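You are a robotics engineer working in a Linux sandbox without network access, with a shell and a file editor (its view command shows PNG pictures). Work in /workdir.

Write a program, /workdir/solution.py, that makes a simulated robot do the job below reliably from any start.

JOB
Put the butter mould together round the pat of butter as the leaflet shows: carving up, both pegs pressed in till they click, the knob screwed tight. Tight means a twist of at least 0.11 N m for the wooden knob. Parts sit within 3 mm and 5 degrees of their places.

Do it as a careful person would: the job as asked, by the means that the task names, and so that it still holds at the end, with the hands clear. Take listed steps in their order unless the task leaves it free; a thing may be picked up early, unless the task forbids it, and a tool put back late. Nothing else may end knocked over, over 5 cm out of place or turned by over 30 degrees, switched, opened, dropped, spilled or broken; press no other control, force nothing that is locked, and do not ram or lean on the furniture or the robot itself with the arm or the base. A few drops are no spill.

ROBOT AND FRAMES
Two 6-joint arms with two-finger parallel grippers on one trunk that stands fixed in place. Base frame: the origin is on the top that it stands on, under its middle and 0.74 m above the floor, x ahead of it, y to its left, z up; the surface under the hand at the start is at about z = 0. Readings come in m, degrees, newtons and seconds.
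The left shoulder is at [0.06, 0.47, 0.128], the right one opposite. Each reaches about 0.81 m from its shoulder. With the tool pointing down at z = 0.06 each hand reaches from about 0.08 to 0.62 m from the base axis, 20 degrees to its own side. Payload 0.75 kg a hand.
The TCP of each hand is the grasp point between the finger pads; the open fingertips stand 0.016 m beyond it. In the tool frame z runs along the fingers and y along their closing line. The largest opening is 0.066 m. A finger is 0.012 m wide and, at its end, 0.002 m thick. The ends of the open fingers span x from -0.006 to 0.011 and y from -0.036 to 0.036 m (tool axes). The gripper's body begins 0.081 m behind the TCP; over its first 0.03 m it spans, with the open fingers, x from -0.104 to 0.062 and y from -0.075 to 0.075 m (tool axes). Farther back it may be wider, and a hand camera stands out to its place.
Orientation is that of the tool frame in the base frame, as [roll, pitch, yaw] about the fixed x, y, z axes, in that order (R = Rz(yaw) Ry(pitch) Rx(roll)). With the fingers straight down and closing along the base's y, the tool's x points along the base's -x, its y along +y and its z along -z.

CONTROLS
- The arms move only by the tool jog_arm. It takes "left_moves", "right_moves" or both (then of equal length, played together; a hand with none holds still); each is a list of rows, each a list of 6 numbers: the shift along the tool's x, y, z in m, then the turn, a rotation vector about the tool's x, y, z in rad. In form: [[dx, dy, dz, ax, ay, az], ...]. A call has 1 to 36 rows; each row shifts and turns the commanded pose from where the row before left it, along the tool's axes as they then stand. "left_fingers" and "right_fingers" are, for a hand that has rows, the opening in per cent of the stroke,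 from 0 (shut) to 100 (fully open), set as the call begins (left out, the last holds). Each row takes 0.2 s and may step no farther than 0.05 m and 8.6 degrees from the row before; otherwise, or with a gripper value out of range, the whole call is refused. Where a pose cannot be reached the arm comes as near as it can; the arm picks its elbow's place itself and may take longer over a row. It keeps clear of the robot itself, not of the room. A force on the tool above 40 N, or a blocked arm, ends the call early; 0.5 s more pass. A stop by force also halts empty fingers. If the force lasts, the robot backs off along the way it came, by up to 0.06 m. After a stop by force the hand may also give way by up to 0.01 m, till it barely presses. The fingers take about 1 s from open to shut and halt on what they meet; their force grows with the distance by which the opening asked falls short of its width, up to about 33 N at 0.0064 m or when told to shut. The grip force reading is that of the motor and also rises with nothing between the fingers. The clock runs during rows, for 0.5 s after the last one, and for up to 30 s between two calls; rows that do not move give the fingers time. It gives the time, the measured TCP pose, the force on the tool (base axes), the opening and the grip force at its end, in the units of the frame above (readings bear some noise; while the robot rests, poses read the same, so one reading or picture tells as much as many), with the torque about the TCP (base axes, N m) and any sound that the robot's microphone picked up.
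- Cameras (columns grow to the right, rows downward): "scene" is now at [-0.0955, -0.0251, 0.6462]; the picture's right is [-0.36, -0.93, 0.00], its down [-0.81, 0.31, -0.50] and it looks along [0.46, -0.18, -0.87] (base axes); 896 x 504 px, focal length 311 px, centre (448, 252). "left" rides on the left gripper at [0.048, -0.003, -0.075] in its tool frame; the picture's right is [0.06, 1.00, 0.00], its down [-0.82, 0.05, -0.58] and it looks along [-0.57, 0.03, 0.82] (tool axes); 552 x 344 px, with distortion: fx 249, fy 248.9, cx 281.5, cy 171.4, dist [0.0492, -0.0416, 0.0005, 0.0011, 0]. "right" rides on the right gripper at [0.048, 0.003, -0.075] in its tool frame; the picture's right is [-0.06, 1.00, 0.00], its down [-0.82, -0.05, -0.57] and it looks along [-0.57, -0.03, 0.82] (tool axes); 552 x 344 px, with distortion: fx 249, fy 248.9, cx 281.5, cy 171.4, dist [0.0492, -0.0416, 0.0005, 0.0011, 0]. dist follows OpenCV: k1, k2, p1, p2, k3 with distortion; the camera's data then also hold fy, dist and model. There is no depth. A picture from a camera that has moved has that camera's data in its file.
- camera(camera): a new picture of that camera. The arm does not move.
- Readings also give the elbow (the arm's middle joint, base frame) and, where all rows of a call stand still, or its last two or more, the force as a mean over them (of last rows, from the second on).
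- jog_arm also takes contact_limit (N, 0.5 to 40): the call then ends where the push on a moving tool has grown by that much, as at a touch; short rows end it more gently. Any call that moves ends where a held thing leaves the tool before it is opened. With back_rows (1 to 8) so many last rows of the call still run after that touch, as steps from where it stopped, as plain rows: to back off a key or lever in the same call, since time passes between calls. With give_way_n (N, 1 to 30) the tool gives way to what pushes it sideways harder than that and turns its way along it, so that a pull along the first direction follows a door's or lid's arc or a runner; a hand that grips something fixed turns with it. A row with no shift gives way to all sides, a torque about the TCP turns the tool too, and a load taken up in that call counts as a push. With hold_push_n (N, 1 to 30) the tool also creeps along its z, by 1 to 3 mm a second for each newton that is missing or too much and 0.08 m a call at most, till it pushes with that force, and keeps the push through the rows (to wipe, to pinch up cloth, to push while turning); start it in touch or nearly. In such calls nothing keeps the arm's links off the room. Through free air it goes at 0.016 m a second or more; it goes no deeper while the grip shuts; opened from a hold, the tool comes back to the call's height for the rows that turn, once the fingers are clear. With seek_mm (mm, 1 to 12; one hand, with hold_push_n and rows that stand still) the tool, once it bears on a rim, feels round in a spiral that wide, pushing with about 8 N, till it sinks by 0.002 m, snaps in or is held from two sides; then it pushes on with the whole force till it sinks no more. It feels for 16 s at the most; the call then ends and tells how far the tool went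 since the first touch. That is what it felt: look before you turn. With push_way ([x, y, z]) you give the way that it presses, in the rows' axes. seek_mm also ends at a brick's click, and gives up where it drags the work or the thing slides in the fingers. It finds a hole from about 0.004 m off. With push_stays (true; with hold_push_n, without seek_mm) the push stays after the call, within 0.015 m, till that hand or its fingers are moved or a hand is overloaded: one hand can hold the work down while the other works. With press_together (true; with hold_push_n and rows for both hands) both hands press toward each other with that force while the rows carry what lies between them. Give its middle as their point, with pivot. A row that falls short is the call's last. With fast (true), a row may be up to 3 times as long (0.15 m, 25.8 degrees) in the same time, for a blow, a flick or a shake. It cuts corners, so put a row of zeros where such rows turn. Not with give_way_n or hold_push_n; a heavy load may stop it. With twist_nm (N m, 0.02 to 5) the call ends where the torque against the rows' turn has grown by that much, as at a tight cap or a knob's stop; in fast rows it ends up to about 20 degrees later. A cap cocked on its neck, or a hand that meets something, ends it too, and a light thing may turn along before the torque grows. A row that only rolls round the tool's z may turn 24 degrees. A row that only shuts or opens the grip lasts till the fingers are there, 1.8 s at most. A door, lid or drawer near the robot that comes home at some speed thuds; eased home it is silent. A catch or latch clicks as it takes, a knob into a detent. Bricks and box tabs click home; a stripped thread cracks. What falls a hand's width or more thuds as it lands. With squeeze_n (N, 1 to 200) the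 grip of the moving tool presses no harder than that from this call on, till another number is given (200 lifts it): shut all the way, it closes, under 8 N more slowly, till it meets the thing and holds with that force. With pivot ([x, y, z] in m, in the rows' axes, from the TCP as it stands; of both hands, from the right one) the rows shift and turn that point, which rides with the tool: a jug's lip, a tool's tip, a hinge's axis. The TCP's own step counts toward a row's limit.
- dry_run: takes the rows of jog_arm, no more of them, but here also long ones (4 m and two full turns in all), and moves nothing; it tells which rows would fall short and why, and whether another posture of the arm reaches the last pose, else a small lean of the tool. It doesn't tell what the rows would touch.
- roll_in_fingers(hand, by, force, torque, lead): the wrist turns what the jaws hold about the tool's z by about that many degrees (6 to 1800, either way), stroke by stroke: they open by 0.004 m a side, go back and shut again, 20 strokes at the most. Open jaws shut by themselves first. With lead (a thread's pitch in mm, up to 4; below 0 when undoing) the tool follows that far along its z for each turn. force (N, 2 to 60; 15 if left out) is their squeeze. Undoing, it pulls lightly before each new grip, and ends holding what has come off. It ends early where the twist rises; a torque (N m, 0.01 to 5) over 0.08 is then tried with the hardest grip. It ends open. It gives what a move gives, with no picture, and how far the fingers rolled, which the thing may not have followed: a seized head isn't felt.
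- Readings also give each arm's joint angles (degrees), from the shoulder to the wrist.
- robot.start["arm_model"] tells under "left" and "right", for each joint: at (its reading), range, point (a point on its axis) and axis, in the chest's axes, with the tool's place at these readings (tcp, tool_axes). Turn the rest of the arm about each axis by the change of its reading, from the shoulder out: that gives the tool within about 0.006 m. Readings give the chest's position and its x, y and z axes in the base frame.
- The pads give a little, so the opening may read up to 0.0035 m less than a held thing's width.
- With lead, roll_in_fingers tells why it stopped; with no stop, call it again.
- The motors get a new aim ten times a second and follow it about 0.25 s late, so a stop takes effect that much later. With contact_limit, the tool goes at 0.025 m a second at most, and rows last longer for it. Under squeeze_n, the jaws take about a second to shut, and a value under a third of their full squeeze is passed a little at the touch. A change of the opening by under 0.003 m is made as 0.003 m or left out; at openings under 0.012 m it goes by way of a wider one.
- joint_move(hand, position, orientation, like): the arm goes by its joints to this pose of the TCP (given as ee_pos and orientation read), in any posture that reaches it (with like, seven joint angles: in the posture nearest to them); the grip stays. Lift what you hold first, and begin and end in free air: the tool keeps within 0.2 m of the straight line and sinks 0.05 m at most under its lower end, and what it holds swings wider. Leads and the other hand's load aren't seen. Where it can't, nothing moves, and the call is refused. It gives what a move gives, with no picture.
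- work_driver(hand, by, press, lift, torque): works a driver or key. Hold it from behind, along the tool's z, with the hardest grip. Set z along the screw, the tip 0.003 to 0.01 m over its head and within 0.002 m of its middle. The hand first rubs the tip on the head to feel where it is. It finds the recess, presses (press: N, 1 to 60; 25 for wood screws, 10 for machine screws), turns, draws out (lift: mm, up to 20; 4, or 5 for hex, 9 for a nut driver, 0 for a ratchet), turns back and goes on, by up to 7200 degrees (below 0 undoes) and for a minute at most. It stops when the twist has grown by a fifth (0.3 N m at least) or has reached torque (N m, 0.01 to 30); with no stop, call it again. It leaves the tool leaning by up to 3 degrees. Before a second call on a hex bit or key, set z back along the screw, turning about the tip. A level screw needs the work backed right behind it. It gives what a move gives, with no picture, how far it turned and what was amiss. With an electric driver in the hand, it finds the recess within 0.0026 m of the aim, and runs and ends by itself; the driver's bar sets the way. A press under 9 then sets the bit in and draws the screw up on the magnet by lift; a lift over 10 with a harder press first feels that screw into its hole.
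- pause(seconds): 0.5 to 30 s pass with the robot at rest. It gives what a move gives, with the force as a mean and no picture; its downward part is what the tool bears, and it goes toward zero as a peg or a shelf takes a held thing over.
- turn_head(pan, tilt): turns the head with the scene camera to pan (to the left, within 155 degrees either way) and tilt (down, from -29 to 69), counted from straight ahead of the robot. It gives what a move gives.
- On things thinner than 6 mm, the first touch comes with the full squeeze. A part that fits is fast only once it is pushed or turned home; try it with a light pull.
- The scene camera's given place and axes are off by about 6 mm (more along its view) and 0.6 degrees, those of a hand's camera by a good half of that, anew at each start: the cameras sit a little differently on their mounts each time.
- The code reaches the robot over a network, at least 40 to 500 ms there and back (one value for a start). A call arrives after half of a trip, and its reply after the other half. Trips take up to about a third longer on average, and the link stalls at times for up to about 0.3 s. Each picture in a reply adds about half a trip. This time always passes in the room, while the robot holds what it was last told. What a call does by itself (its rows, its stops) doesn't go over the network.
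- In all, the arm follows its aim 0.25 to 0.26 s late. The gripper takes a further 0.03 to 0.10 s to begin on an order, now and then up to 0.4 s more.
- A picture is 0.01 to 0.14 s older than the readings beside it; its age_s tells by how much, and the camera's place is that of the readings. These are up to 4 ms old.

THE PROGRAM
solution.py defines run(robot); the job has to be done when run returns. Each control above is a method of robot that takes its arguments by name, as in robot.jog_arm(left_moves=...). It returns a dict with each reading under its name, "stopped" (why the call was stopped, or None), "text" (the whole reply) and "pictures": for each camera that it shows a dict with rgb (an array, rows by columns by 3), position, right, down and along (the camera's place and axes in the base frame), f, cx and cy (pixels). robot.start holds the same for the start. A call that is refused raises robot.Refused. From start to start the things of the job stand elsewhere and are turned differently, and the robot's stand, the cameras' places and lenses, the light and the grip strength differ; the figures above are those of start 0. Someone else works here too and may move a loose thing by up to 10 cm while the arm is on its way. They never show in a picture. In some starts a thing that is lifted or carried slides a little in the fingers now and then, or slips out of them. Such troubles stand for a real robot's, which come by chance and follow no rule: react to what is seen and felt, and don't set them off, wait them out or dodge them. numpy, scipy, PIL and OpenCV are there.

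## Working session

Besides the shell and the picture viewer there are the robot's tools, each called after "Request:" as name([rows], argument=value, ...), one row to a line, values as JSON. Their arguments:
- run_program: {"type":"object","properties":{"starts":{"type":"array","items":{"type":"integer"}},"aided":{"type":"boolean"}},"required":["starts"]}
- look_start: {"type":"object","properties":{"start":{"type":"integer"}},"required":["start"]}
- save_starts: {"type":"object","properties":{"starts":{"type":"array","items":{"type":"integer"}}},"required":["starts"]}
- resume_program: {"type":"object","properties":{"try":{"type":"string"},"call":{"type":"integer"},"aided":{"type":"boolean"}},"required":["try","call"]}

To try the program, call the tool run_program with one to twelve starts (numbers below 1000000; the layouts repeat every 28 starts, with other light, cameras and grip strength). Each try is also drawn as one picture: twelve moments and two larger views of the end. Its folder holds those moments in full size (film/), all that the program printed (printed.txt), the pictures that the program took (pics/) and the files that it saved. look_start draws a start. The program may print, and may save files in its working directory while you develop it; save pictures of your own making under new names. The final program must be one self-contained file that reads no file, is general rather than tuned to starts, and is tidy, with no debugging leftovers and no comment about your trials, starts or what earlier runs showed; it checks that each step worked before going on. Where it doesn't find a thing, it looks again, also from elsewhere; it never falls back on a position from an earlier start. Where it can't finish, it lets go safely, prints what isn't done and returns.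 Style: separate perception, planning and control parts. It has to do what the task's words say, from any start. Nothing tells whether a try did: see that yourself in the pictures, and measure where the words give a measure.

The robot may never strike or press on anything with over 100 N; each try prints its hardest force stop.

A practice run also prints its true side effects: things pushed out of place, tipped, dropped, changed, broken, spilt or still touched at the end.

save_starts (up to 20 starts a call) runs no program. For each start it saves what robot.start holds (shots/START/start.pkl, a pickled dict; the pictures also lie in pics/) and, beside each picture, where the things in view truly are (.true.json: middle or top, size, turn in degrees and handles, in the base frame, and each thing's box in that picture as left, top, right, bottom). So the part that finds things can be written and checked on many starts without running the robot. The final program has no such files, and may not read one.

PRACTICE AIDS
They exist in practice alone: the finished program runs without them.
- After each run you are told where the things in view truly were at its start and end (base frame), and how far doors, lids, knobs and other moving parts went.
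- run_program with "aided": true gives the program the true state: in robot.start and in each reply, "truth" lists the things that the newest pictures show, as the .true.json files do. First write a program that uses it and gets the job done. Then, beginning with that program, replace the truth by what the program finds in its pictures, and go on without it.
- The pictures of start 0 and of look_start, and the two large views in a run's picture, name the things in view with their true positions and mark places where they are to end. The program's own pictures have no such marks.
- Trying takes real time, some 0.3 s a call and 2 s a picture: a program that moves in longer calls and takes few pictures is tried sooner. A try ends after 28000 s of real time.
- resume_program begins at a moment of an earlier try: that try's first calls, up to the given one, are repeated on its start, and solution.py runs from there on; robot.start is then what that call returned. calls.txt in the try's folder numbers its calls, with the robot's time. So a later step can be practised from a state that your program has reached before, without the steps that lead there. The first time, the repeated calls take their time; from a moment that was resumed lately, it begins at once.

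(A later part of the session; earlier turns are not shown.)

```bash
cd /workdir; cat src/a_geometry.py src/b_models.py
```

```text
"""Assembles the butter mould with two arms, as its leaflet shows.

The file has five parts: geometry, the models of the things, perception,
planning, and control. Poses are 4 x 4 matrices in the base frame, in metres.
"""
import contextlib
import copy
import functools
import itertools

import cv2
import numpy as np
from scipy.optimize import least_squares, linprog
from scipy.spatial import cKDTree
from scipy.spatial.transform import Rotation

# ======================================================================
# Geometry
# ======================================================================

MM = 1e-3
DEG = np.pi / 180
EYE = np.eye(3)
X, Y, Z = EYE


class Trouble(Exception):
    """A step that did not work out."""


def turn(vector):
    return Rotation.from_rotvec(vector).as_matrix()


def turn_vector(rotation):
    return Rotation.from_matrix(rotation).as_rotvec()


def frame(rotation=EYE, position=(0, 0, 0)):
    pose = np.eye(4)
    pose[:3, :3], pose[:3, 3] = rotation, position
    return pose


def at(x, y, z, yaw=0):
    """A level pose, from millimetres and degrees."""
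    return frame(turn(Z * yaw * DEG), np.array([x, y, z]) * MM)


def inverse(pose):
    return frame(pose[:3, :3].T, -pose[:3, :3].T @ pose[:3, 3])


def carry(pose, points):
    """Points of a frame as its parent sees them; poses may come in a stack."""
    return points @ np.swapaxes(pose[..., :3, :3], -1, -2) + pose[..., None, :3, 3]


def nudged(pose, change):
    """The pose shifted and turned about its own origin, along its parent's axes."""
    return frame(turn(change[3:]) @ pose[:3, :3], pose[:3, 3] + change[:3])


def shifted(pose, shift):
    return frame(pose[:3, :3], pose[:3, 3] + shift)


def difference(pose, other):
    """The change by which `nudged` takes `other` to `pose`."""
    return np.r_[pose[:3, 3] - other[:3, 3], turn_vector(pose[:3, :3] @ other[:3, :3].T)]


def lever(arm):
    """Turns a change of a pose into the change of a pose that is fixed to it, so far off."""
    return np.block([[EYE, np.cross(arm, EYE)], [0 * EYE, EYE]])


def apart(pose, other):
    change = difference(pose, other)
    return np.linalg.norm(change[:3]), np.linalg.norm(change[3:])


def line(start, end, step, twist=None):
    """Evenly spaced poses after `start` and up to `end`."""
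    count = int(max(np.divide(apart(end, start), [step, twist or step / MM * 0.4 * DEG]))) + 1
    return [nudged(start, difference(end, start) * (k + 1) / count) for k in range(count)]


def unit(vectors):
    return vectors / (np.linalg.norm(vectors, axis=-1, keepdims=True) + 1e-12)


def span(reach, step):
    count = int(round(reach / step))
    return np.arange(-count, count + 1) * step


def spread(shift, tilt):
    """Six standard deviations from millimetres and degrees, one or three of each."""
    return np.r_[np.broadcast_to(shift, 3) * MM, np.broadcast_to(tilt, 3) * DEG]


def box(x0, x1, y0, y1, z0, z1):
    """Lower and upper corner of a box, from millimetres."""
    return np.sort(np.array([[x0, y0, z0], [x1, y1, z1]], float), axis=0) * MM


def box_distance(points, boxes):
    """Signed distance from each point to the nearest of the boxes."""
    excess = np.abs(points[..., None, :] - boxes.mean(1)) - (boxes[:, 1] - boxes[:, 0]) / 2
    outside = np.sqrt((np.maximum(excess, 0) ** 2).sum(-1))
    return (outside + np.minimum(excess.max(-1), 0)).min(-1)


def box_points(bounds, step):
    """Points that cover the faces of a box."""
    axes = [np.linspace(low, high, 1 + int(np.ceil((high - low) / step))) for low, high in bounds.T]
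    points = np.array(list(itertools.product(*axes)))
    return points[(np.isclose(points, bounds[0]) | np.isclose(points, bounds[1])).any(1)]


def behind(points, eye, boxes):
    """Which points the boxes hide from the eye."""
    ray = eye - points
    ray[np.abs(ray) < 1e-12] = 1e-12
    first = (boxes[:, 0] + 0.05 * MM - points[:, None]) / ray[:, None]
    second = (boxes[:, 1] - 0.05 * MM - points[:, None]) / ray[:, None]
    enter, leave = np.minimum(first, second).max(2), np.maximum(first, second).min(2)
    return ((leave > np.maximum(enter, 0)) & (enter < 1)).any(1)


class Kinematics:
    """One arm's chain of six joints; the angles carry the right arm's signs."""

    UPPER_ARM = np.array([0.05955, 0, 0.3])
    FOREARM, HAND = 0.3, 0.1998
    BEND = np.arctan2(UPPER_ARM[0], UPPER_ARM[2])
    LOW = np.array([-100, -100, 22, -150, 8, -170]) * DEG
    HIGH = np.array([100, 68, 170, 150, 123, 170]) * DEG

    def __init__(self, shoulder):
        self.shoulder = np.array(shoulder, float)

    @staticmethod
    def about_z(angle):
        c, s = np.cos(angle), np.sin(angle)
        return np.array([[c, -s, 0], [s, c, 0], [0, 0, 1]])

    @staticmethod
    def about_y(angle):
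        c, s = np.cos(angle), np.sin(angle)
        return np.array([[c, 0, s], [0, 1, 0], [-s, 0, c]])

    def chain(self, q):
        """The elbow's place, the wrist's place and the tool's pose."""
        upper = self.about_z(q[0]) @ self.about_y(q[1])
        fore = upper @ self.about_y(q[2])
        tool = fore @ self.about_z(q[3]) @ self.about_y(q[4]) @ self.about_z(q[5])
        elbow = self.shoulder + upper @ self.UPPER_ARM
        wrist = elbow + fore[:, 2] * self.FOREARM
        return elbow, wrist, frame(tool, wrist + tool[:, 2] * self.HAND)

    def forward(self, q):
        return self.chain(q)[2]

    def solve(self, pose):
        """Joint angles for the pose, elbow up; the arm is straight where it is out of reach."""
        wrist = pose[:3, 3] - pose[:3, 2] * self.HAND - self.shoulder
        upper, fore = np.linalg.norm(self.UPPER_ARM), self.FOREARM
        bend = np.arccos(np.clip((wrist @ wrist - upper ** 2 - fore ** 2) / (2 * upper * fore), -1, 1))
        waist = np.arctan2(wrist[1], wrist[0])
        shoulder = (np.arctan2(np.hypot(wrist[0], wrist[1]), wrist[2]) - self.BEND
                    - np.arctan2(fore * np.sin(bend), upper + fore * np.cos(bend)))
        elbow = bend + self.BEND
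        rest = (self.about_z(waist) @ self.about_y(shoulder + elbow)).T @ pose[:3, :3]
        return np.array([waist, shoulder, elbow, np.arctan2(rest[1, 2], rest[0, 2]),
                         np.arccos(np.clip(rest[2, 2], -1, 1)), np.arctan2(rest[2, 1], -rest[2, 0])])

    def levers(self, q):
        """How far the tool sinks for each radian that a joint turns."""
        height = self.forward(q)[2, 3]
        return np.array([height - self.forward(q + 1e-4 * step)[2, 3] for step in np.eye(6)]) / 1e-4

    def within_limits(self, q):
        return bool(np.all(q > self.LOW) and np.all(q < self.HIGH))


# ======================================================================
# Models of the things (millimetres; a part's origin is the middle of its top)
# ======================================================================


class Solid:
    """Boxes that hide what lies behind them and are in the way."""

    def __init__(self, boxes):
        self.boxes = np.array(boxes)
        self.bounds = np.array([self.boxes[:, 0].min(0), self.boxes[:, 1].max(0)])


class Shape(Solid):
    """A solid of boxes less boxes, or a turned profile, with the edges that pictures show.

    Marks are thin lines that help to find the shape but not to measure it; their edge numbers are negative.
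    """

    def __init__(self, add=(), cut=(), circles=(), lines=(), marks=(), profile=None, rounding=0):
        self.rounding = rounding * MM
        self.profile = None if profile is None else np.array(profile, float) * MM
        segments = [np.array(line, float) * MM for line in lines]
        circles = [np.array(circle, float) * MM for circle in circles]
        if profile is None:
            boxes, edges = self.carve(add, cut)
            segments += [edge - np.sign(edge - boxes[0].mean(0)) * self.rounding for edge in edges]
        else:
            pairs = zip(profile, profile[1:])
            boxes = [box(-r, r, -r, r, z0, z1) for (r0, z0), (r1, z1) in pairs for r in [0.42 * (r0 + r1)]
                     if z0 > z1]
            circles += [np.array([0, 0, z, r]) for r, z in self.profile]
        pieces = [self.along_line(*segment) for segment in segments]
        pieces += [self.along_circle(*circle) for circle in circles]
        marks = [self.along_line(*np.array(mark, float) * MM) for mark in marks]
        self.points, self.tangents, edge = self.joined(marks + pieces)
        self.edge = edge - len(marks)
        super().__init__(boxes)
        self.skin = np.concatenate([box_points(b, 8 * MM) for b in self.boxes])
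        self.core = np.concatenate([0.6 * box_points(b, 12 * MM) + 0.4 * b.mean(0) for b in self.boxes])

    @staticmethod
    def carve(add, cut):
        """Boxes that fill the solid, and its edges."""
        corners = np.array(list(add) + list(cut))
        grid = [np.unique(corners[:, :, axis].round(7)) for axis in range(3)]
        middles = np.stack(np.meshgrid(*[(g[1:] + g[:-1]) / 2 for g in grid], indexing="ij"), -1)
        full = np.zeros(middles.shape[:3], bool)
        for boxes, value in ((add, True), (cut, False)):
            for low, high in boxes:
                full[np.all((middles > low) & (middles < high), -1)] = value
        edges = []
        for axis in range(3):
            i, j = [other for other in range(3) if other != axis]
            cells = np.pad(full, 1).astype(int).transpose(i, j, axis)
            sharp = (cells[1:, 1:] + cells[:-1, 1:] + cells[1:, :-1] + cells[:-1, :-1]) % 2
            for a, b in zip(*np.nonzero(sharp.any(2))):
                for ends in np.nonzero(np.diff(sharp[a, b]))[0].reshape(-1, 2):
                    edge = np.zeros((2, 3))
                    edge[:, i], edge[:, j], edge[:, axis] = grid[i][a], grid[j][b], grid[axis][ends]
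                    edges.append(edge)
        boxes, left = [], full.copy()
        while left.any():
            low = np.array(np.unravel_index(np.argmax(left), left.shape))
            high = low + 1
            for axis, step in enumerate(np.eye(3, dtype=int)):
                while high[axis] < full.shape[axis] and full[tuple(map(slice, low, high + step))].all():
                    high = high + step
                while low[axis] > 0 and full[tuple(map(slice, low - step, high))].all():
                    low = low - step
            left[tuple(map(slice, low, high))] = False
            boxes.append([[grid[axis][corner[axis]] for axis in range(3)] for corner in (low, high)])
        return np.array(boxes), edges

    @staticmethod
    def along_line(start, end):
        length = np.linalg.norm(end - start)
        count = int(np.clip(length / (1.5 * MM), 1, 45))
        margin = min(0.5, 0.7 * MM / length)
        share = margin + (1 - 2 * margin) * (np.arange(count) + 0.5) / count
        return start + (end - start) * share[:, None], np.tile(unit(end - start), (count, 1))

    @staticmethod
    def along_circle(x, y, z, radius):
        angle = np.linspace(0, 2 * np.pi, int(np.clip(radius * 4 / MM, 12, 40)), endpoint=False)
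        cos, sin, zero = np.cos(angle), np.sin(angle), 0 * angle
        return [x, y, z] + radius * np.c_[cos, sin, zero], np.c_[-sin, cos, zero]

    @staticmethod
    def joined(pieces):
        edge = np.concatenate([[k] * len(points) for k, (points, _) in enumerate(pieces)])
        return np.concatenate([p for p, _ in pieces]), np.concatenate([t for _, t in pieces]), edge

    def outline(self, eye):
        """The edge points that the shape itself leaves in sight, their tangents and edge numbers."""
        points, tangents, edge = self.points, self.tangents, self.edge
        if self.profile is not None:
            points, tangents, edge, seen = self.turned_outline(eye)
        elif self.rounding:
            outward = np.sign(points - self.bounds.mean(0)) * (1 - np.abs(tangents))
            normal = unit(np.cross(tangents, eye - points))
            normal *= np.sign((normal * outward).sum(1))[:, None]
            points, seen = points + normal * self.rounding, (normal * outward > -1e-6).all(1)
        else:
            seen = ~behind(points, eye, self.boxes)
        return points[seen], tangents[seen], edge[seen]

    def turned_outline(self, eye):
        """The top's rim, and the line along which the smooth surface turns away from the eye."""
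        (radii, heights), points = self.profile.T, self.points
        slopes = np.diff(np.r_[[[0, 0]], self.profile, [[0, heights[-1]]]], axis=0)
        outward = (unit(points[:, :2]) * (eye - points)[:, :2]).sum(1)
        facing = [slopes[k, 0] * (eye - points)[:, 2] > slopes[k, 1] * outward for k in (self.edge, self.edge + 1)]
        keep = (facing[0] != facing[1]) | (self.edge == 0)
        points, tangents, edge = points[keep], self.tangents[keep], np.minimum(self.edge[keep], 1)
        bearing, distance = np.arctan2(eye[1], eye[0]), np.hypot(eye[0], eye[1]) + 1e-9
        for (r0, z0), (r1, z1) in zip(self.profile, self.profile[1:]):
            cos = (r0 + (r1 - r0) / (z1 - z0 - 1e-9) * (eye[2] - z0)) / distance
            for side in (1, -1) if abs(cos) < 1 else ():
                out = turn(Z * (bearing + side * np.arccos(cos))) @ X
                more, along = self.along_line(out * r0 + Z * z0, out * r1 + Z * z1)
                points, tangents = np.r_[points, more], np.r_[tangents, side * along]
                edge = np.r_[edge, [1] * len(more)]
        probe = points + unit(eye - points) * np.geomspace(0.5 * MM, 0.11, 40)[:, None, None]
        radius = np.interp(-probe[..., 2], -heights, radii, left=0, right=0)
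        return points, tangents, edge, ~(np.hypot(probe[..., 0], probe[..., 1]) < radius - 0.03 * MM).any(0)


class Group(Solid):
    """Shapes that stand square to one another, as one shape."""

    def __init__(self, members):
        self.members = members
        super().__init__([np.sort(carry(pose, b), axis=0) for shape, pose in members for b in shape.boxes])
        self.core = np.concatenate([carry(pose, shape.core) for shape, pose in members])

    def outline(self, eye):
        pieces = []
        for k, (shape, pose) in enumerate(self.members):
            points, tangents, edge = shape.outline(carry(inverse(pose), eye[None])[0])
            pieces.append((carry(pose, points), tangents @ pose[:3, :3].T, np.where(edge < 0, edge, edge + 1000 * k)))
        points, tangents, edge = map(np.concatenate, zip(*pieces))
        seen = ~behind(points, eye, self.boxes)
        return points[seen], tangents[seen], edge[seen]


def both_ends(*boxes):
    return [b for one in boxes for b in (one, np.sort(one * [-1, 1, 1], axis=0))]


def both_sides(*boxes):
    return [b for one in boxes for b in (one, np.sort(one * [1, -1, 1], axis=0))]


BOARD_TOP, BASE_TOP = 12 * MM, 32 * MM
SHAPES = {
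    "base": Shape([box(-105, 105, -60, 60, -20, 0)],
                  [box(-49.9, 49.9, -29.9, 29.9, -4, 1)] + both_sides(box(-30.4, 30.4, 31.6, 40.4, -12, 1)),
                  circles=[(73, 0, 0, 4.3), (-73, 0, 0, 4.3)]),
    "block": Shape([box(-49.5, 49.5, -29.5, 29.5, -12, 0)], circles=[(0, 0, 0, 5.2)],
                   marks=[[(-41, y, 0), (41, y, 0)] for y in (-23.9, 23.9)]
                   + [[(x, -20, 0), (x, 20, 0)] for x in (-44.4, 44.4)]),
    "butter": Shape([box(-47, 47, -27, 27, -40, 0)], rounding=4.2),
    "side": Shape([box(-90, 90, -6, 6, -62, 0), box(-30, 30, -4, 4, -72, -62)],
                  both_ends(box(49.6, 58.6, 1, 7, -63, 1), box(64.6, 81.5, -7, 7, -8, 1))),
    "end": Shape([box(-4, 4, -34.5, 34.5, -62, 0)]),
    "yoke": Shape([box(-8, 8, -53, 53, -34, 0)], [box(-9, 9, -43, 43, -35, -14)], circles=[(0, 0, 0, 4.6)]),
    "peg": Shape(profile=[(5, 0), (9, -4), (9, -15), (4, -15), (4, -92.5), (3.4, -94.6), (2, -96), (0.1, -96.5)]),
    "plate": Shape([box(-49, 49, -29, 29, -12, 0)]),
    "knob": Shape(profile=[(12, 0), (16, -5), (15.1, -17.7), (10.2, -23), (9.8, -32)]),
    "board": Shape([box(-155, 155, -420, 420, -12, 0), box(23, 127, -280, -190, 0, 14),
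                    box(-127, -43, -223, -147, 0, 16), box(69, 101, -50, 50, 0, 34.5)]),
}

# What else is in the way: the leaflet (in the work board's frame), the table, the camera's pole and the arms' feet.
LEAFLET = Solid([box(0, 20, -235, 235, 0, 300)]), at(165, 272, -12) @ frame(turn(Y * 28 * DEG))
TABLE = Solid([box(-500, 1200, -1200, 1200, -500, 0)]), np.eye(4)
STANDS = Solid([box(-50, 65, -55, 55, 0, 30), box(-60, 40, -35, 35, 0, 200), box(-90, 15, -35, 35, 0, 400)]
               + both_sides(box(-150, 110, 365, 575, 0, 22), box(0, 170, 420, 530, 0, 22),
                            box(-20, 140, 392, 548, 0, 170))), np.eye(4)

FOREARM = Solid([box(-30, 330, -35, 35, -35, 35)])

# Log red over green, log blue over green and log green, each against the work board's.
RED_WOOD, PALE_WOOD, DARK_WOOD = (1.35, -1.16, -0.3), (0.69, -0.69, 1.1), (1.1, -0.7, -1.4)
COLOURS = {"base": RED_WOOD, "plate": RED_WOOD, "butter": (0.52, -1.44, 1.5), "yoke": DARK_WOOD,
           "knob": DARK_WOOD, "block": PALE_WOOD, "side": PALE_WOOD, "end": PALE_WOOD, "peg": PALE_WOOD}

# Where the racks hold their parts, in the work board's frame.
RACKED = {"side": [at(43, -235, 76, -90), at(107, -235, 76, -90)],
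          "end": [at(-85, -161, 62, -90), at(-85, -209, 62, -90)],
          "peg": [at(85, 28, 96.5), at(85, -28, 96.5)]}

# Where the parts belong, in the base's frame, and the turns that leave each part as it is.
SEATS = {"block": [at(0, 0, 8)], "butter": [at(0, 0, 48)], "side": [at(0, -36, 62), at(0, 36, 62, 180)],
         "end": [at(54.1, 0, 62), at(-54.1, 0, 62)], "yoke": [at(73, 0, 68), at(-73, 0, 68)],
         "peg": [at(73, 0, 83.5), at(-73, 0, 83.5)], "plate": [at(0, 0, 60)], "knob": [at(0, 0, 94)]}
ROUND = [at(0, 0, 0, yaw) for yaw in range(0, 360, 20)]
ALIKE = {kind: {"side": ROUND[:1], "peg": ROUND, "knob": ROUND}.get(kind, ROUND[::9]) for kind in SEATS}

# The ways in which a loose part may lie.
ON_X_FACE, ON_Y_FACE = turn(Y * 90 * DEG), turn(X * 90 * DEG)
LYING = {"yoke": [EYE, ON_X_FACE], "side": [ON_Y_FACE, ON_Y_FACE.T], "end": [ON_X_FACE], "peg": [ON_X_FACE]}

FULL_OPENING = 0.066

# The edges of a finger that its camera sees, from the finger's inner face.
FINGER_TIP, FINGER_HEEL = np.array([9.13, 0.23, 17.19]) * MM, np.array([-0.82, -0.25, 15.99]) * MM
FINGER_INNER, FINGER_OUTER = np.array([-21.35, 5.53, -40]) * MM, np.array([15.18, 15.58, -15]) * MM
FINGER_END, PADS = np.array([4, 0, 16.5]) * MM, np.array([4, 0, 11.5]) * MM


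def on_finger(points, side, opening):
    return points * [1, side, 1] + Y * side * opening / 2


def finger_shape(opening):
    lines = [(FINGER_TIP, FINGER_HEEL), (FINGER_HEEL, FINGER_INNER), (FINGER_TIP, FINGER_OUTER)]
    return Shape([box(-1, 1, -1, 1, -301, -300)],
                 lines=[on_finger(np.array(line), side, opening) / MM for line in lines for side in (1, -1)])


@functools.lru_cache(None)
def hand_model(opening):
    """The hand as a shape, and points on it with the room that each of them needs."""
    levels = np.array([17, 14, 10, 5, 0, -8, -18, -30, -42, -56, -74.0])
    back = np.interp(-levels, [-17, 42, 56, 74], [-1, -33, -33, -22])
    front = np.interp(-levels, [-17, 42, 56, 74], [9.5, 26, 26, 22])
    inner = opening / MM / 2 + np.interp(-levels, [-10, 42], [0, 4])
    outer = opening / MM / 2 + np.interp(-levels, [-17, 42], [2, 29])
    finger = np.array([(x, side * y, z) for z, x0, x1, y0, y1 in zip(levels, back, front, inner, outer)
                       for x in np.linspace(x0, x1, 5) for y in (y0, y1) for side in (1, -1)]) * MM
    body = [box(-28, 28, -76, 76, -106, -74), box(35, 63, -13, 13, -88, -62),
            box(-110, -28, -23, 23, -137, -82), box(-35, 35, -38, 38, -225, -106)]
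    points = np.concatenate([finger] + [box_points(b, 14 * MM) for b in body])
    slabs = both_sides(*[box(back[k + 1], front[k + 1], inner[k], outer[k + 1], levels[k + 1], levels[k])
                         for k in range(len(levels) - 1)])
    return Solid(np.array(slabs + body)), points, np.interp(-points[:, 2], [-0.005, 0.07], [0, 0.007])


def hand_at(tool, opening):
    return hand_model(round(opening, 3))[0], tool
```

```bash
cd /workdir; cat src/f_planning.py
```

```text
# ======================================================================
# Planning
# ======================================================================

# Ways to grip: a point on the surface, the way in, the closing line, the width, how deep the
# fingertips go, how far the grip may shift along the edge and in what steps, and the largest lean.
GRIPS = {
    "block": [((0, 0, 0), -Z, Y, 59, 7, 36, 12, 50)],
    "butter": [((0, 0, 0), -Z, Y, 54, 21, 16, 8, 60)],
    "side": [((0, 0, 0), -Z, Y, 12, 11, 36, 18, 60)],
    "end": [((0, 0, 0), -Z, X, 8, 12, 22, 11, 60)],
    "yoke": [((0, 0, 0), -Z, X, 16, 11, 30, 15, 60)]
    + [((8 * face, 0, -7), -face * X, Z, 14, 12, 28, 14, 40) for face in (1, -1)]
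    + [((8 * face, 48 * leg, -27), -face * X, Y, 10, 12, 0, 1, 30) for face in (1, -1) for leg in (1, -1)],
    "peg": [((0, 0, 0), -Z, Y, 18, 14, 0, 1, 60)],
    "plate": [((0, 0, 0), -Z, Y, 58, 6.5, 36, 12, 50)],
    "knob": [((0, 0, 0), -Z, Y, 32, 15, 0, 1, 60)],
}


class Mouth:
    """An opening without a lead-in, which a part enters corner first.

    The part comes leaning, so that one corner is lowest. That corner dips into the opening well inside
    its rim, slides against the walls and stays there while the part sinks and comes upright.
    """

    def __init__(self, height, depth, corner, lean, inset, beyond, sides=(1, -1)):
        self.height, self.depth, self.corner = height * MM, depth * MM, np.array(corner) * MM
        self.lean, self.inset, self.beyond = np.array(lean) * DEG, np.array(inset) * MM, np.array(beyond) * MM
        self.choices = list(itertools.product((1, -1) if lean[1] else [1], sides if lean[0] else [1]))

    def pose(self, signs, depth, lean=1, pressed=None):
        """The part's pose in its seat's frame, with the chosen corner so far below the rim."""
        corner = self.corner * [*signs, 1]
        rotation = turn(self.lean * [-signs[1], signs[0], signs[0] * signs[1]] * lean)
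        aside = -self.inset if pressed is None else pressed * self.beyond
        return frame(rotation, corner + np.r_[aside * signs, self.height - depth] - rotation @ corner)

    def way_in(self, signs, dip):
        """The poses that catch the corner in the opening, and those that then take the part down."""
        caught = min(dip + 3 * MM, 0.7 * self.depth)
        return ([self.pose(signs, dip), self.pose(signs, dip, 1, 1), self.pose(signs, caught, 0.8, 0.85)],
                [self.pose(signs, (caught + self.depth) / 2, 0.3, 0.5), self.pose(signs, self.depth, 0, 0)])

    def sunk(self, signs, pose):
        """How far below the rim the corner is, with the part at this pose in its seat's frame."""
        return self.height + self.corner[2] - carry(pose, self.corner[None] * [*signs, 1])[0, 2]


# The openings on each part's way into its seat: the height over the seat at which the part meets the rim, how
# deep it then goes, its corner, its lean, the corner's inset from the walls and how far beyond them it is aimed.
MOUTHS = {
    "block": [Mouth(4, 5.5, (49.5, 29.5, -12), (4, 2.5, 0), (3, 3), (2.5, 2.5))],
    "butter": [],
    "side": [Mouth(10, 11, (30, 4, -72), (18, 3, 1), (3, 3), (3, 3), sides=[-1])],
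    "end": [Mouth(62, 14, (4, 34.5, -62), (4, 18, -1.3), (2.5, 2.2), (2.5, 1.5))],
    "yoke": [Mouth(28, 12, (0, 43, -34), (3, 0, 0), (0, -2.5), (0, -2)),
             Mouth(8, 9.5, (8, 0, -14), (0, 10, 0), (2.5, 0), (2.5, 0))],
    "peg": [],
    "plate": [Mouth(14, 5, (49, 29, -12), (4, 2.5, 0), (2.5, 2.5), (1.5, 1.5))],
    "knob": [],
}

# How far above its seat a part is clear of the mould, and how much higher it waits.
ENTRY = {"butter": 0, "peg": 81 * MM, "knob": 6 * MM, **{kind: ways[0].height for kind, ways in MOUTHS.items() if ways}}
HOVER = 14 * MM

# How far a part rises out of its rack, and how far above its seat it is let go.
RISE = {"end": 0.03, "peg": 0.05}
LET_GO = {"plate": 9 * MM, "peg": 4.5 * MM}

# How far a seated part's upper corners may be seen off their places, where that is not as for the boards.
SEATED = {"block": (3, 3, 2.5), "butter": (4, 4, 4.5), "peg": (4, 4, 4), "plate": (3.5, 3.5, 6), "knob": (5, 5, 5.5)}

# How far the hand turns either way from the middle of a screwing stroke, in degrees.
SWEEP = 140

RELAY_COST, HANDOVER_COST = 8, 12

# How far a hand's camera looks aside from the fingers' line to see just past their tips.
SIGHT = 21 * DEG


class Grasp:
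    """The tool's pose in a part's frame, the part's width between the fingers and how wide they come."""

    def __init__(self, tool, width, gap=14 * MM, cost=0.0):
        self.tool, self.width, self.cost = tool, width, cost
        self.opening = min(FULL_OPENING, width + gap)
        self.release = min(FULL_OPENING, width + 6 * MM)


class Route:
    """The (arm, grasp) pairs that hold a part in turn, to its seat or to a stop on the table."""

    def __init__(self, cost=np.inf, part=None, seat=None, holds=(), stop=None):
        self.cost, self.part, self.seat, self.holds, self.stop = cost, part, seat, holds, stop

    def __lt__(self, other):
        return self.cost < other.cost


def first(items):
    return items[0]


@functools.lru_cache(None)
def grasps_of(kind, cramped=False):
    """The grasps of a kind of part, the best first; for cramped places also shallow and narrow ones."""
    found = []
    styles = [(1, 14, 0)] + cramped * [(1, 8, 2), (0.6, 14, 3), (0.6, 8, 5)]
    for point, way, closing, width, depth, reach, step, most in GRIPS[kind]:
        for shift, lean, side, (share, gap, price) in itertools.product(
                span(reach, step), span(most, 10) * DEG, (1, -1), styles):
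            z = turn(closing * lean) @ way
            rotation = np.array([np.cross(side * closing, z), side * closing, z]).T
            deep = share * depth - 3 * abs(np.sin(lean))
            tip = point + np.cross(closing, way) * shift + way * deep + (z - way * np.cos(lean)) * min(5, deep / 2)
            middle = X * FINGER_END[0] if kind == "knob" else 0
            tool = frame(rotation, tip * MM - rotation @ (FINGER_END - middle))
            price += (lean / (35 * DEG)) ** 2 + (shift / (1.1 * step)) ** 2 + abs(point[1]) / 12
            found.append(Grasp(tool, width * MM, gap * MM, price))
    return sorted(found, key=lambda grasp: grasp.cost)


def clearance(points, room, things, far=0.03):
    """The least room that the points have to spare from the things."""
    least = far
    for shape, pose in things:
        local = (points - pose[:3, 3]) @ pose[:3, :3]
        near = ((local > shape.bounds[0] - far) & (local < shape.bounds[1] + far)).all(1)
        if near.any():
            least = min(least, (box_distance(local[near], shape.boxes) - room[near]).min())
    return least


def hand_clearance(tool, opening, things, far=0.03):
    _, points, room = hand_model(round(opening, 3))
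    return clearance(carry(tool, points), room, things, far)


def arm_at(arm, tool, opening):
    """The hand and the forearm as things that are in the way."""
    elbow, wrist, _ = arm.kinematics.chain(arm.kinematics.solve(tool))
    along = unit(elbow - wrist)
    across = unit(np.cross(along, Z))
    return [hand_at(tool, opening), (FOREARM, frame(np.array([along, across, np.cross(along, across)]).T, wrist))]


def backed(tool, distance):
    return shifted(tool, -tool[:3, 2] * distance)


def strain(arm, tool):
    """A cost for the arm's posture at this pose: high when stretched or twisted, infinite out of reach."""
    q = arm.calibration.read_angles(arm.kinematics.solve(tool))
    if not (arm.kinematics.within_limits(q) and arm.kinematics.solve(tool)[2] > Kinematics.LOW[2]):
        return np.inf
    elbow, forearm, wrist, roll = q[2:] / DEG
    return (max(0, 60 - elbow) / 25) ** 2 + (forearm / 70) ** 2 + (max(0, 35 - wrist) / 15) ** 2 + (roll / 200) ** 2


def crowding(room):
    return np.inf if room < 0.5 * MM else (2 * MM / room) ** 1.5


def aimed(arm, target, tilt, lean, spin, distance):
    """A tool pose whose camera looks at the target past the fingertips; angles from the arm's own line."""
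    toward = target - arm.kinematics.shoulder
    rotation = (turn(Z * np.arctan2(toward[1], toward[0])) @ turn(-Y * tilt * DEG) @ turn(X * lean * DEG)
                @ np.diag([-1.0, 1, -1]) @ turn(Z * spin * DEG))
    return looking(arm, rotation, target, distance)


def looking(arm, rotation, target, distance):
    sight = arm.calibration.mount[:3, 3] + distance * turn(-Y * SIGHT) @ Z
    return frame(rotation, target - rotation @ sight)


def travel(q, other):
    """About how far the hand moves between two postures."""
    return np.abs(q - other) @ [0.6, 0.6, 0.5, 0.25, 0.25, 0.12]


def postures_between(q, other):
    return list(np.linspace(q, other, int(travel(q, other) / 0.015) + 2)[1:-1])


def detour(start, end, free):
    """Postures round what blocks the straight way, from random trees that grow at both ends; None if there are none."""
    chance, trees = np.random.default_rng(0), ([[start]], [[end]])

    def linked(q, other):
        return all(map(free, postures_between(q, other)))

    for k in range(600):
        grown, other = trees[k % 2], trees[1 - k % 2]
        aim = start + (end - start) * chance.random() + chance.normal(size=6) * [15, 15, 20, 30, 25, 40] * DEG
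        branch = min(grown, key=lambda b: travel(b[-1], aim))
        q = branch[-1] + (aim - branch[-1]) * min(1, 0.15 / travel(branch[-1], aim))
        if free(q) and linked(branch[-1], q):
            grown.append(branch + [q])
            across = min(other, key=lambda b: travel(b[-1], q))
            if linked(q, across[-1]):
                corners, path = (grown[-1] + across[::-1])[::1 - 2 * (k % 2)], [start]
                while len(corners) > 1:
                    skip = next(n for n in range(len(corners) - 1, 0, -1) if n == 1 or linked(corners[0], corners[n]))
                    path += postures_between(corners[0], corners[skip]) + [corners[skip]]
                    corners = corners[skip:]
                return path
    return None


def doubt(information, arms):
    """How unsure a fit with this information leaves the points at the ends of the arms, above all in height."""
    covariance = np.linalg.inv(information + weights(spread([2, 2, 4], 2)))
    return np.sqrt(np.mean([np.diag(lever(arm) @ covariance @ lever(arm).T)[:3] @ [1, 1, 3] for arm in arms]))


class Planner:
    """Chooses arms, grasps and paths."""

    def __init__(self, world, arms):
        self.world, self.arms = world, arms

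    def other(self, arm):
        return self.arms[arm is self.arms[0]]

    def obstacles(self, *but):
        return self.world.things(*but) + [TABLE, STANDS]

    def beside(self, arm):
        """The other arm and what it holds."""
        other = self.other(arm)
        held = [(other.part.shape, other.tool @ other.grip)] if other.part else []
        return arm_at(other, other.tool, other.opening) + held

    # ---- paths

    def load(self, arm, opening=None):
        """Points of the hand and of what it holds, in the tool's frame, with the room they need."""
        _, points, room = hand_model(round(arm.opening if opening is None else opening, 3))
        if arm.part is None:
            return points, room
        held = carry(arm.grip, arm.part.shape.skin)
        return np.r_[points, held], np.r_[room, np.zeros(len(held))]

    def raised(self, arm, q, height, points):
        """Postures from q upward till all the points are above the height."""
        path = [q]
        while len(path) < 30:
            tool = arm.kinematics.forward(path[-1])
            if carry(tool, points)[:, 2].min() >= height:
                break
            step = arm.kinematics.solve(shifted(tool, Z * 0.015))
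            if step[2] < min(path[-1][2], 45 * DEG) or step[4] > 115 * DEG:
                step = path[-1] - np.eye(6)[1] * 0.015 / np.linalg.norm(tool[:3, 3] - arm.kinematics.shoulder)
            path.append(step)
        return path

    def path(self, arm, goal):
        """Postures that take the arm and what it holds through free air to the goal."""
        points, room = self.load(arm)
        things = self.obstacles() + self.beside(arm)
        start, end = arm.kinematics.solve(arm.tool), arm.kinematics.solve(goal)
        ends = [(pose, clearance(carry(pose, points), room, things)) for pose in (arm.tool, goal)]

        def free(q):
            tool = arm.kinematics.forward(q)
            needed = min([margin] + [there - MM + 0.25 * apart(tool, pose)[0] for pose, there in ends])
            return clearance(carry(tool, points), room, things) > needed - (0.02 - margin) / 3

        for margin in (0.02, 0.008):
            for height in (0, 0.09, 0.12, 0.15, 0.19, 0.24, 0.3):
                up, down = self.raised(arm, start, height, points), self.raised(arm, end, height, points)
                path = up + postures_between(up[-1], down[-1]) + down[::-1]
                if all(map(free, path)):
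                    return path
            path = detour(start, end, lambda q: arm.kinematics.within_limits(q) and free(q))
            if path:
                return path
        raise Trouble(f"the {arm.name} arm has no free path")

    def view(self, arm, target, like=None, distance=0.2):
        """A pose from which the arm's camera sees the target, turned as `like` if that can be."""
        poses = [aimed(arm, target, tilt, 0, spin, distance) for tilt in (0, 15, 30, 45)
                 for spin in range(-150, 151, 50)]
        if like is not None:
            poses.append(looking(arm, like[:3, :3], target, distance))
        things = self.obstacles()
        costs = [0.3 * strain(arm, pose) + (0 if like is None else 2 * apart(pose, like)[1]) for pose in poses]
        for k in np.argsort(costs):
            if np.isfinite(costs[k]) and hand_clearance(poses[k], FULL_OPENING, things) > 0.015:
                return poses[k]
        if distance > 0.3:
            raise Trouble(f"the {arm.name} arm cannot look there")
        return self.view(arm, target, like, distance + 0.04)

    def watch(self, holder, tools):
        """A pose from which the free arm's camera best measures the held part on the mould, at the first tool pose."""
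        arm, base, shape = self.other(holder), self.world.base, holder.part.shape
        pose, (mould, members) = tools[0] @ holder.grip, self.world.mould()
        feet = carry(pose, box_points(shape.bounds, 1)[::2])
        target = 0.3 * carry(pose, shape.bounds.mean(0)[None])[0] + 0.4 * feet.mean(0) + 0.3 * base.pose[:3, 3]
        holding = [thing for tool in tools + [shifted(tools[0], Z * 0.03)]
                   for thing in arm_at(holder, tool, holder.opening)] + [(shape, pose)]
        obstacles, camera, options = self.obstacles(), copy.copy(arm.picture), []
        toward = target - arm.kinematics.shoulder
        for swing, slant, spin in itertools.product(span(60, 30), (35, 50, 65), span(180, 60)[1:]):
            rotation = (turn(Z * (np.arctan2(toward[1], toward[0]) + swing * DEG)) @ turn(-Y * slant * DEG)
                        @ np.diag([-1.0, 1, -1]) @ turn(Z * spin * DEG) @ turn(Y * SIGHT))
            for distance in (0.2, 0.24, 0.29):
                view = looking(arm, rotation, target, distance)
                cost = strain(arm, view)
                if (cost < 6 and hand_clearance(view, FULL_OPENING, holding) > 0.025
                        and hand_clearance(view, FULL_OPENING, obstacles) > 0.015):
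                    options.append((cost, view))
                    break
        best, hidden = (np.inf, None), self.world.things(*members) + [hand_at(tools[0], holder.opening)]
        for cost, view in sorted(options, key=first)[:40]:
            camera.pose = view @ arm.calibration.mount
            unsure = np.hypot(doubt(telling(camera, shape, pose, hidden + [(mould, base.pose)]), feet - pose[:3, 3]),
                              doubt(telling(camera, mould, base.pose, hidden + [(shape, pose)]), feet - base.pose[:3, 3]))
            best = min(best, (unsure * (1 + cost / 20), view), key=first)
        dbg("watch", len(options), best[0] / MM)
        if best[1] is None:
            raise Trouble(f"the {arm.name} arm cannot watch")
        return best[1]

    # ---- grasps

    def lift_of(self, part, pose):
        """How far the part must rise from this pose to be clear of what is round it."""
        points, things = carry(pose, part.shape.skin), self.obstacles(part)
        return next((lift for lift in np.arange(0.015, 0.11, 0.005)
                     if clearance(points + Z * lift, 0 * points[:, 0], things) > 0.008), 0.11)

    def pick(self, arm, part, grasp, pose=None):
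        """The cost of taking the part so, where it is or at the given pose, and the tool's pose for it."""
        pose = part.pose if pose is None else pose
        things, options = self.obstacles(part) + [(part.shape, pose)], []
        for alike in ALIKE[part.kind] if part.shape.profile is not None else ROUND[:1]:
            tool = pose @ alike @ grasp.tool
            if tool[2, 2] < -0.4 and abs(tool[2, 1]) < 0.3:
                options.append((strain(arm, tool) + 0.3 * strain(arm, shifted(tool, Z * RISE.get(part.kind, 0.02))), tool))
        best = (np.inf, None)
        for cost, tool in sorted(options, key=first):
            if cost < best[0]:
                poses = [backed(tool, back) for back in (0, 0.015, 0.035)]
                cost += crowding(min(hand_clearance(pose, grasp.opening, things) for pose in poses))
                best = min(best, (cost, tool), key=first)
        return best

    def corners(self, arm, tool, place, mouth):
        """The corners with which a part, held with the tool so, can enter the mouth, with their costs; best first."""
        seat, options = self.world.base.pose @ place, []
        for signs in mouth.choices:
            pose = seat @ mouth.pose(signs, 0) @ tool
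            cost = strain(arm, pose) + 0.5 * strain(arm, shifted(pose, Z * HOVER)) + 3 * (1 + pose[2, 2])
            options.append((cost, signs))
        return sorted(options)

    def put(self, arm, part, grasp, seat):
        """The cost of seating the part with this grasp, and the part's pose in the base's frame then."""
        options = []
        for alike in ALIKE[part.kind]:
            tool = self.world.base.pose @ seat @ alike @ grasp.tool
            if tool[2, 2] < (-0.99 if part.kind == "knob" else -0.55) and np.isfinite(strain(arm, tool)):
                entries = [self.corners(arm, grasp.tool, seat @ alike, mouth)[0][0] for mouth in MOUTHS[part.kind]]
                entry = max(entries or [strain(arm, shifted(tool, Z * (ENTRY[part.kind] + HOVER)))])
                options.append((strain(arm, tool) + 0.5 * entry, tool, seat @ alike))
        best, things = (np.inf, None), self.obstacles(part)
        for cost, tool, place in sorted(options, key=first):
            if cost < best[0]:
                tool = shifted(tool, Z * LET_GO.get(part.kind, 0))
                cost += min(crowding(hand_clearance(tool, grasp.release, things) + MM), 100)
                best = min(best, (cost, place), key=first)
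        return best

    def meeting(self, giver, given, taker, taken):
        """Where a part can pass from one grasp to the other: the cost and the part's pose."""
        way_a, way_b, best = given.tool[:3, 2], taken.tool[:3, 2], (np.inf, None)
        if not -0.45 < way_a @ way_b < 0.6 or apart(given.tool, taken.tool)[0] < 0.035:
            return best
        room = hand_clearance(taken.tool, taken.opening, [hand_at(given.tool, given.opening)])
        if room < 0.008:
            return best
        across, down = unit(way_b - way_a), unit(way_a + way_b)
        local = np.array([np.cross(across, -down), across, -down]).T
        facing = turn(Z * np.pi * (taker.name == "left"))
        middle = (given.tool[:3, 3] + taken.tool[:3, 3]) / 2
        for x, tip, swing in itertools.product((0.22, 0.3), (0, 20, -20), (0, 20)):
            rotation = turn(-Y * swing * DEG) @ turn(X * tip * DEG) @ facing @ local.T
            pose = frame(rotation, np.array([x, 0, 0.22]) - rotation @ middle)
            cost = strain(giver, pose @ given.tool) + strain(taker, pose @ taken.tool) + 0.03 / room
            best = min(best, (cost, pose), key=first)
        return best

    def free_spots(self, part, lying=EYE):
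        """Poses on level ground with room round them, in reach of both arms; the best first."""
        things = self.world.things(part)[1:] + [STANDS, (Solid(SHAPES["board"].boxes[1:]), self.world.board)]
        found = []
        for x, y, yaw in itertools.product(span(0.2, 0.02) + 0.32, span(0.3, 0.02),
                                           [0] if part.shape.profile is not None else range(0, 180, 30)):
            pose = laid(part.shape, lying, yaw * DEG, [x, y, 0])
            corners = carry(pose, box_points(part.shape.bounds + [[-0.008], [0.008]], 0.03))
            ground = ground_height(corners, self.world.board)
            if np.ptp(ground) == 0:
                room = clearance(corners + Z * ground[0], 0 * ground, things, 0.04)
                if room > 0.012:
                    found.append((np.hypot(x - 0.1, 1.5 * y) - 5 * room, shifted(pose, Z * ground[0])))
        return [pose for _, pose in sorted(found, key=first)]

    # ---- routes

    def starts(self, part, pose=None, cramped=False):
        """The ways to take the part, as cost, arm and grasp; the best first."""
        if part.holder is not None and pose is None:
            return [(0, part.holder, part.holder.grasp())]
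        options = [(self.pick(arm, part, grasp, pose)[0] + grasp.cost, arm, grasp)
                   for arm in self.arms for grasp in grasps_of(part.kind, cramped)]
        return sorted([option for option in options if np.isfinite(option[0])], key=first)

    def direct(self, part, starts, seat):
        best = Route()
        for cost, arm, grasp in starts:
            if cost < best.cost:
                best = min(best, Route(cost + self.put(arm, part, grasp, seat)[0], part, seat, [(arm, grasp)]))
        return best

    def by_table(self, part, starts, seat):
        """One hand puts the part down upright, to be taken again."""
        best, stops = Route(), [] if part.kind in RACKED else self.free_spots(part)
        for stop in stops[:6] + stops[6::len(stops) // 12 + 1]:
            for alike in ALIKE[part.kind] if part.shape.profile is None else ROUND[:1]:
                cost, hold = min([(cost + self.pick(arm, part, grasp, stop @ alike)[0], (arm, grasp))
                                  for cost, arm, grasp in starts[:12]], key=first)
                if cost + RELAY_COST < best.cost:
                    onward = self.direct(part, self.starts(part, stop @ alike), seat)
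                    best = min(best, Route(cost + RELAY_COST + onward.cost, part, seat, [hold], stop @ alike))
            if best.cost < RELAY_COST + 6:
                break
        return best

    def by_hands(self, part, starts, seat):
        """The part goes from hand to hand, and back if need be."""
        ends = [(self.put(arm, part, g, seat)[0] + g.cost, arm, g) for arm in self.arms for g in grasps_of(part.kind)]
        pairs = [(a[0] + b[0], a[1:], b[1:]) for a in starts for b in ends if np.isfinite(b[0])]
        best = Route()
        for cost, one, last in sorted(pairs, key=first):
            if one[0] is not last[0] and cost + HANDOVER_COST < best.cost:
                best = min(best, Route(cost + HANDOVER_COST + self.meeting(*one, *last)[0], part, seat, [one, last]))
        for cost, one, last in sorted(pairs, key=first)[:400:8]:
            for grasp in grasps_of(part.kind)[::3] if one[0] is last[0] and cost + 2 * HANDOVER_COST < best.cost else ():
                middle = self.other(one[0]), grasp
                more = self.meeting(*one, *middle)[0]
                if np.isfinite(more):
                    more += self.meeting(*middle, *last)[0] + 2 * HANDOVER_COST
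                    best = min(best, Route(cost + more, part, seat, [one, middle, last]))
        return best

    def route(self, parts, seats):
        """The cheapest way of one of the parts into one of the seats."""
        best = Route()
        for cramped in (False, True):
            starts = [self.starts(part, cramped=cramped) for part in parts]
            for way, price in ((self.direct, 0), (self.by_table, RELAY_COST), (self.by_hands, HANDOVER_COST)):
                for (part, options), seat in itertools.product(zip(parts, starts), seats):
                    if options and options[0][0] + price + 3 * (price > 0) < best.cost:
                        best = min(best, way(part, options, seat))
            if best.cost < 25:
                break
        if not np.isfinite(best.cost):
            raise Trouble(f"the hands cannot bring the {parts[0].kind} to its place")
        return best
```

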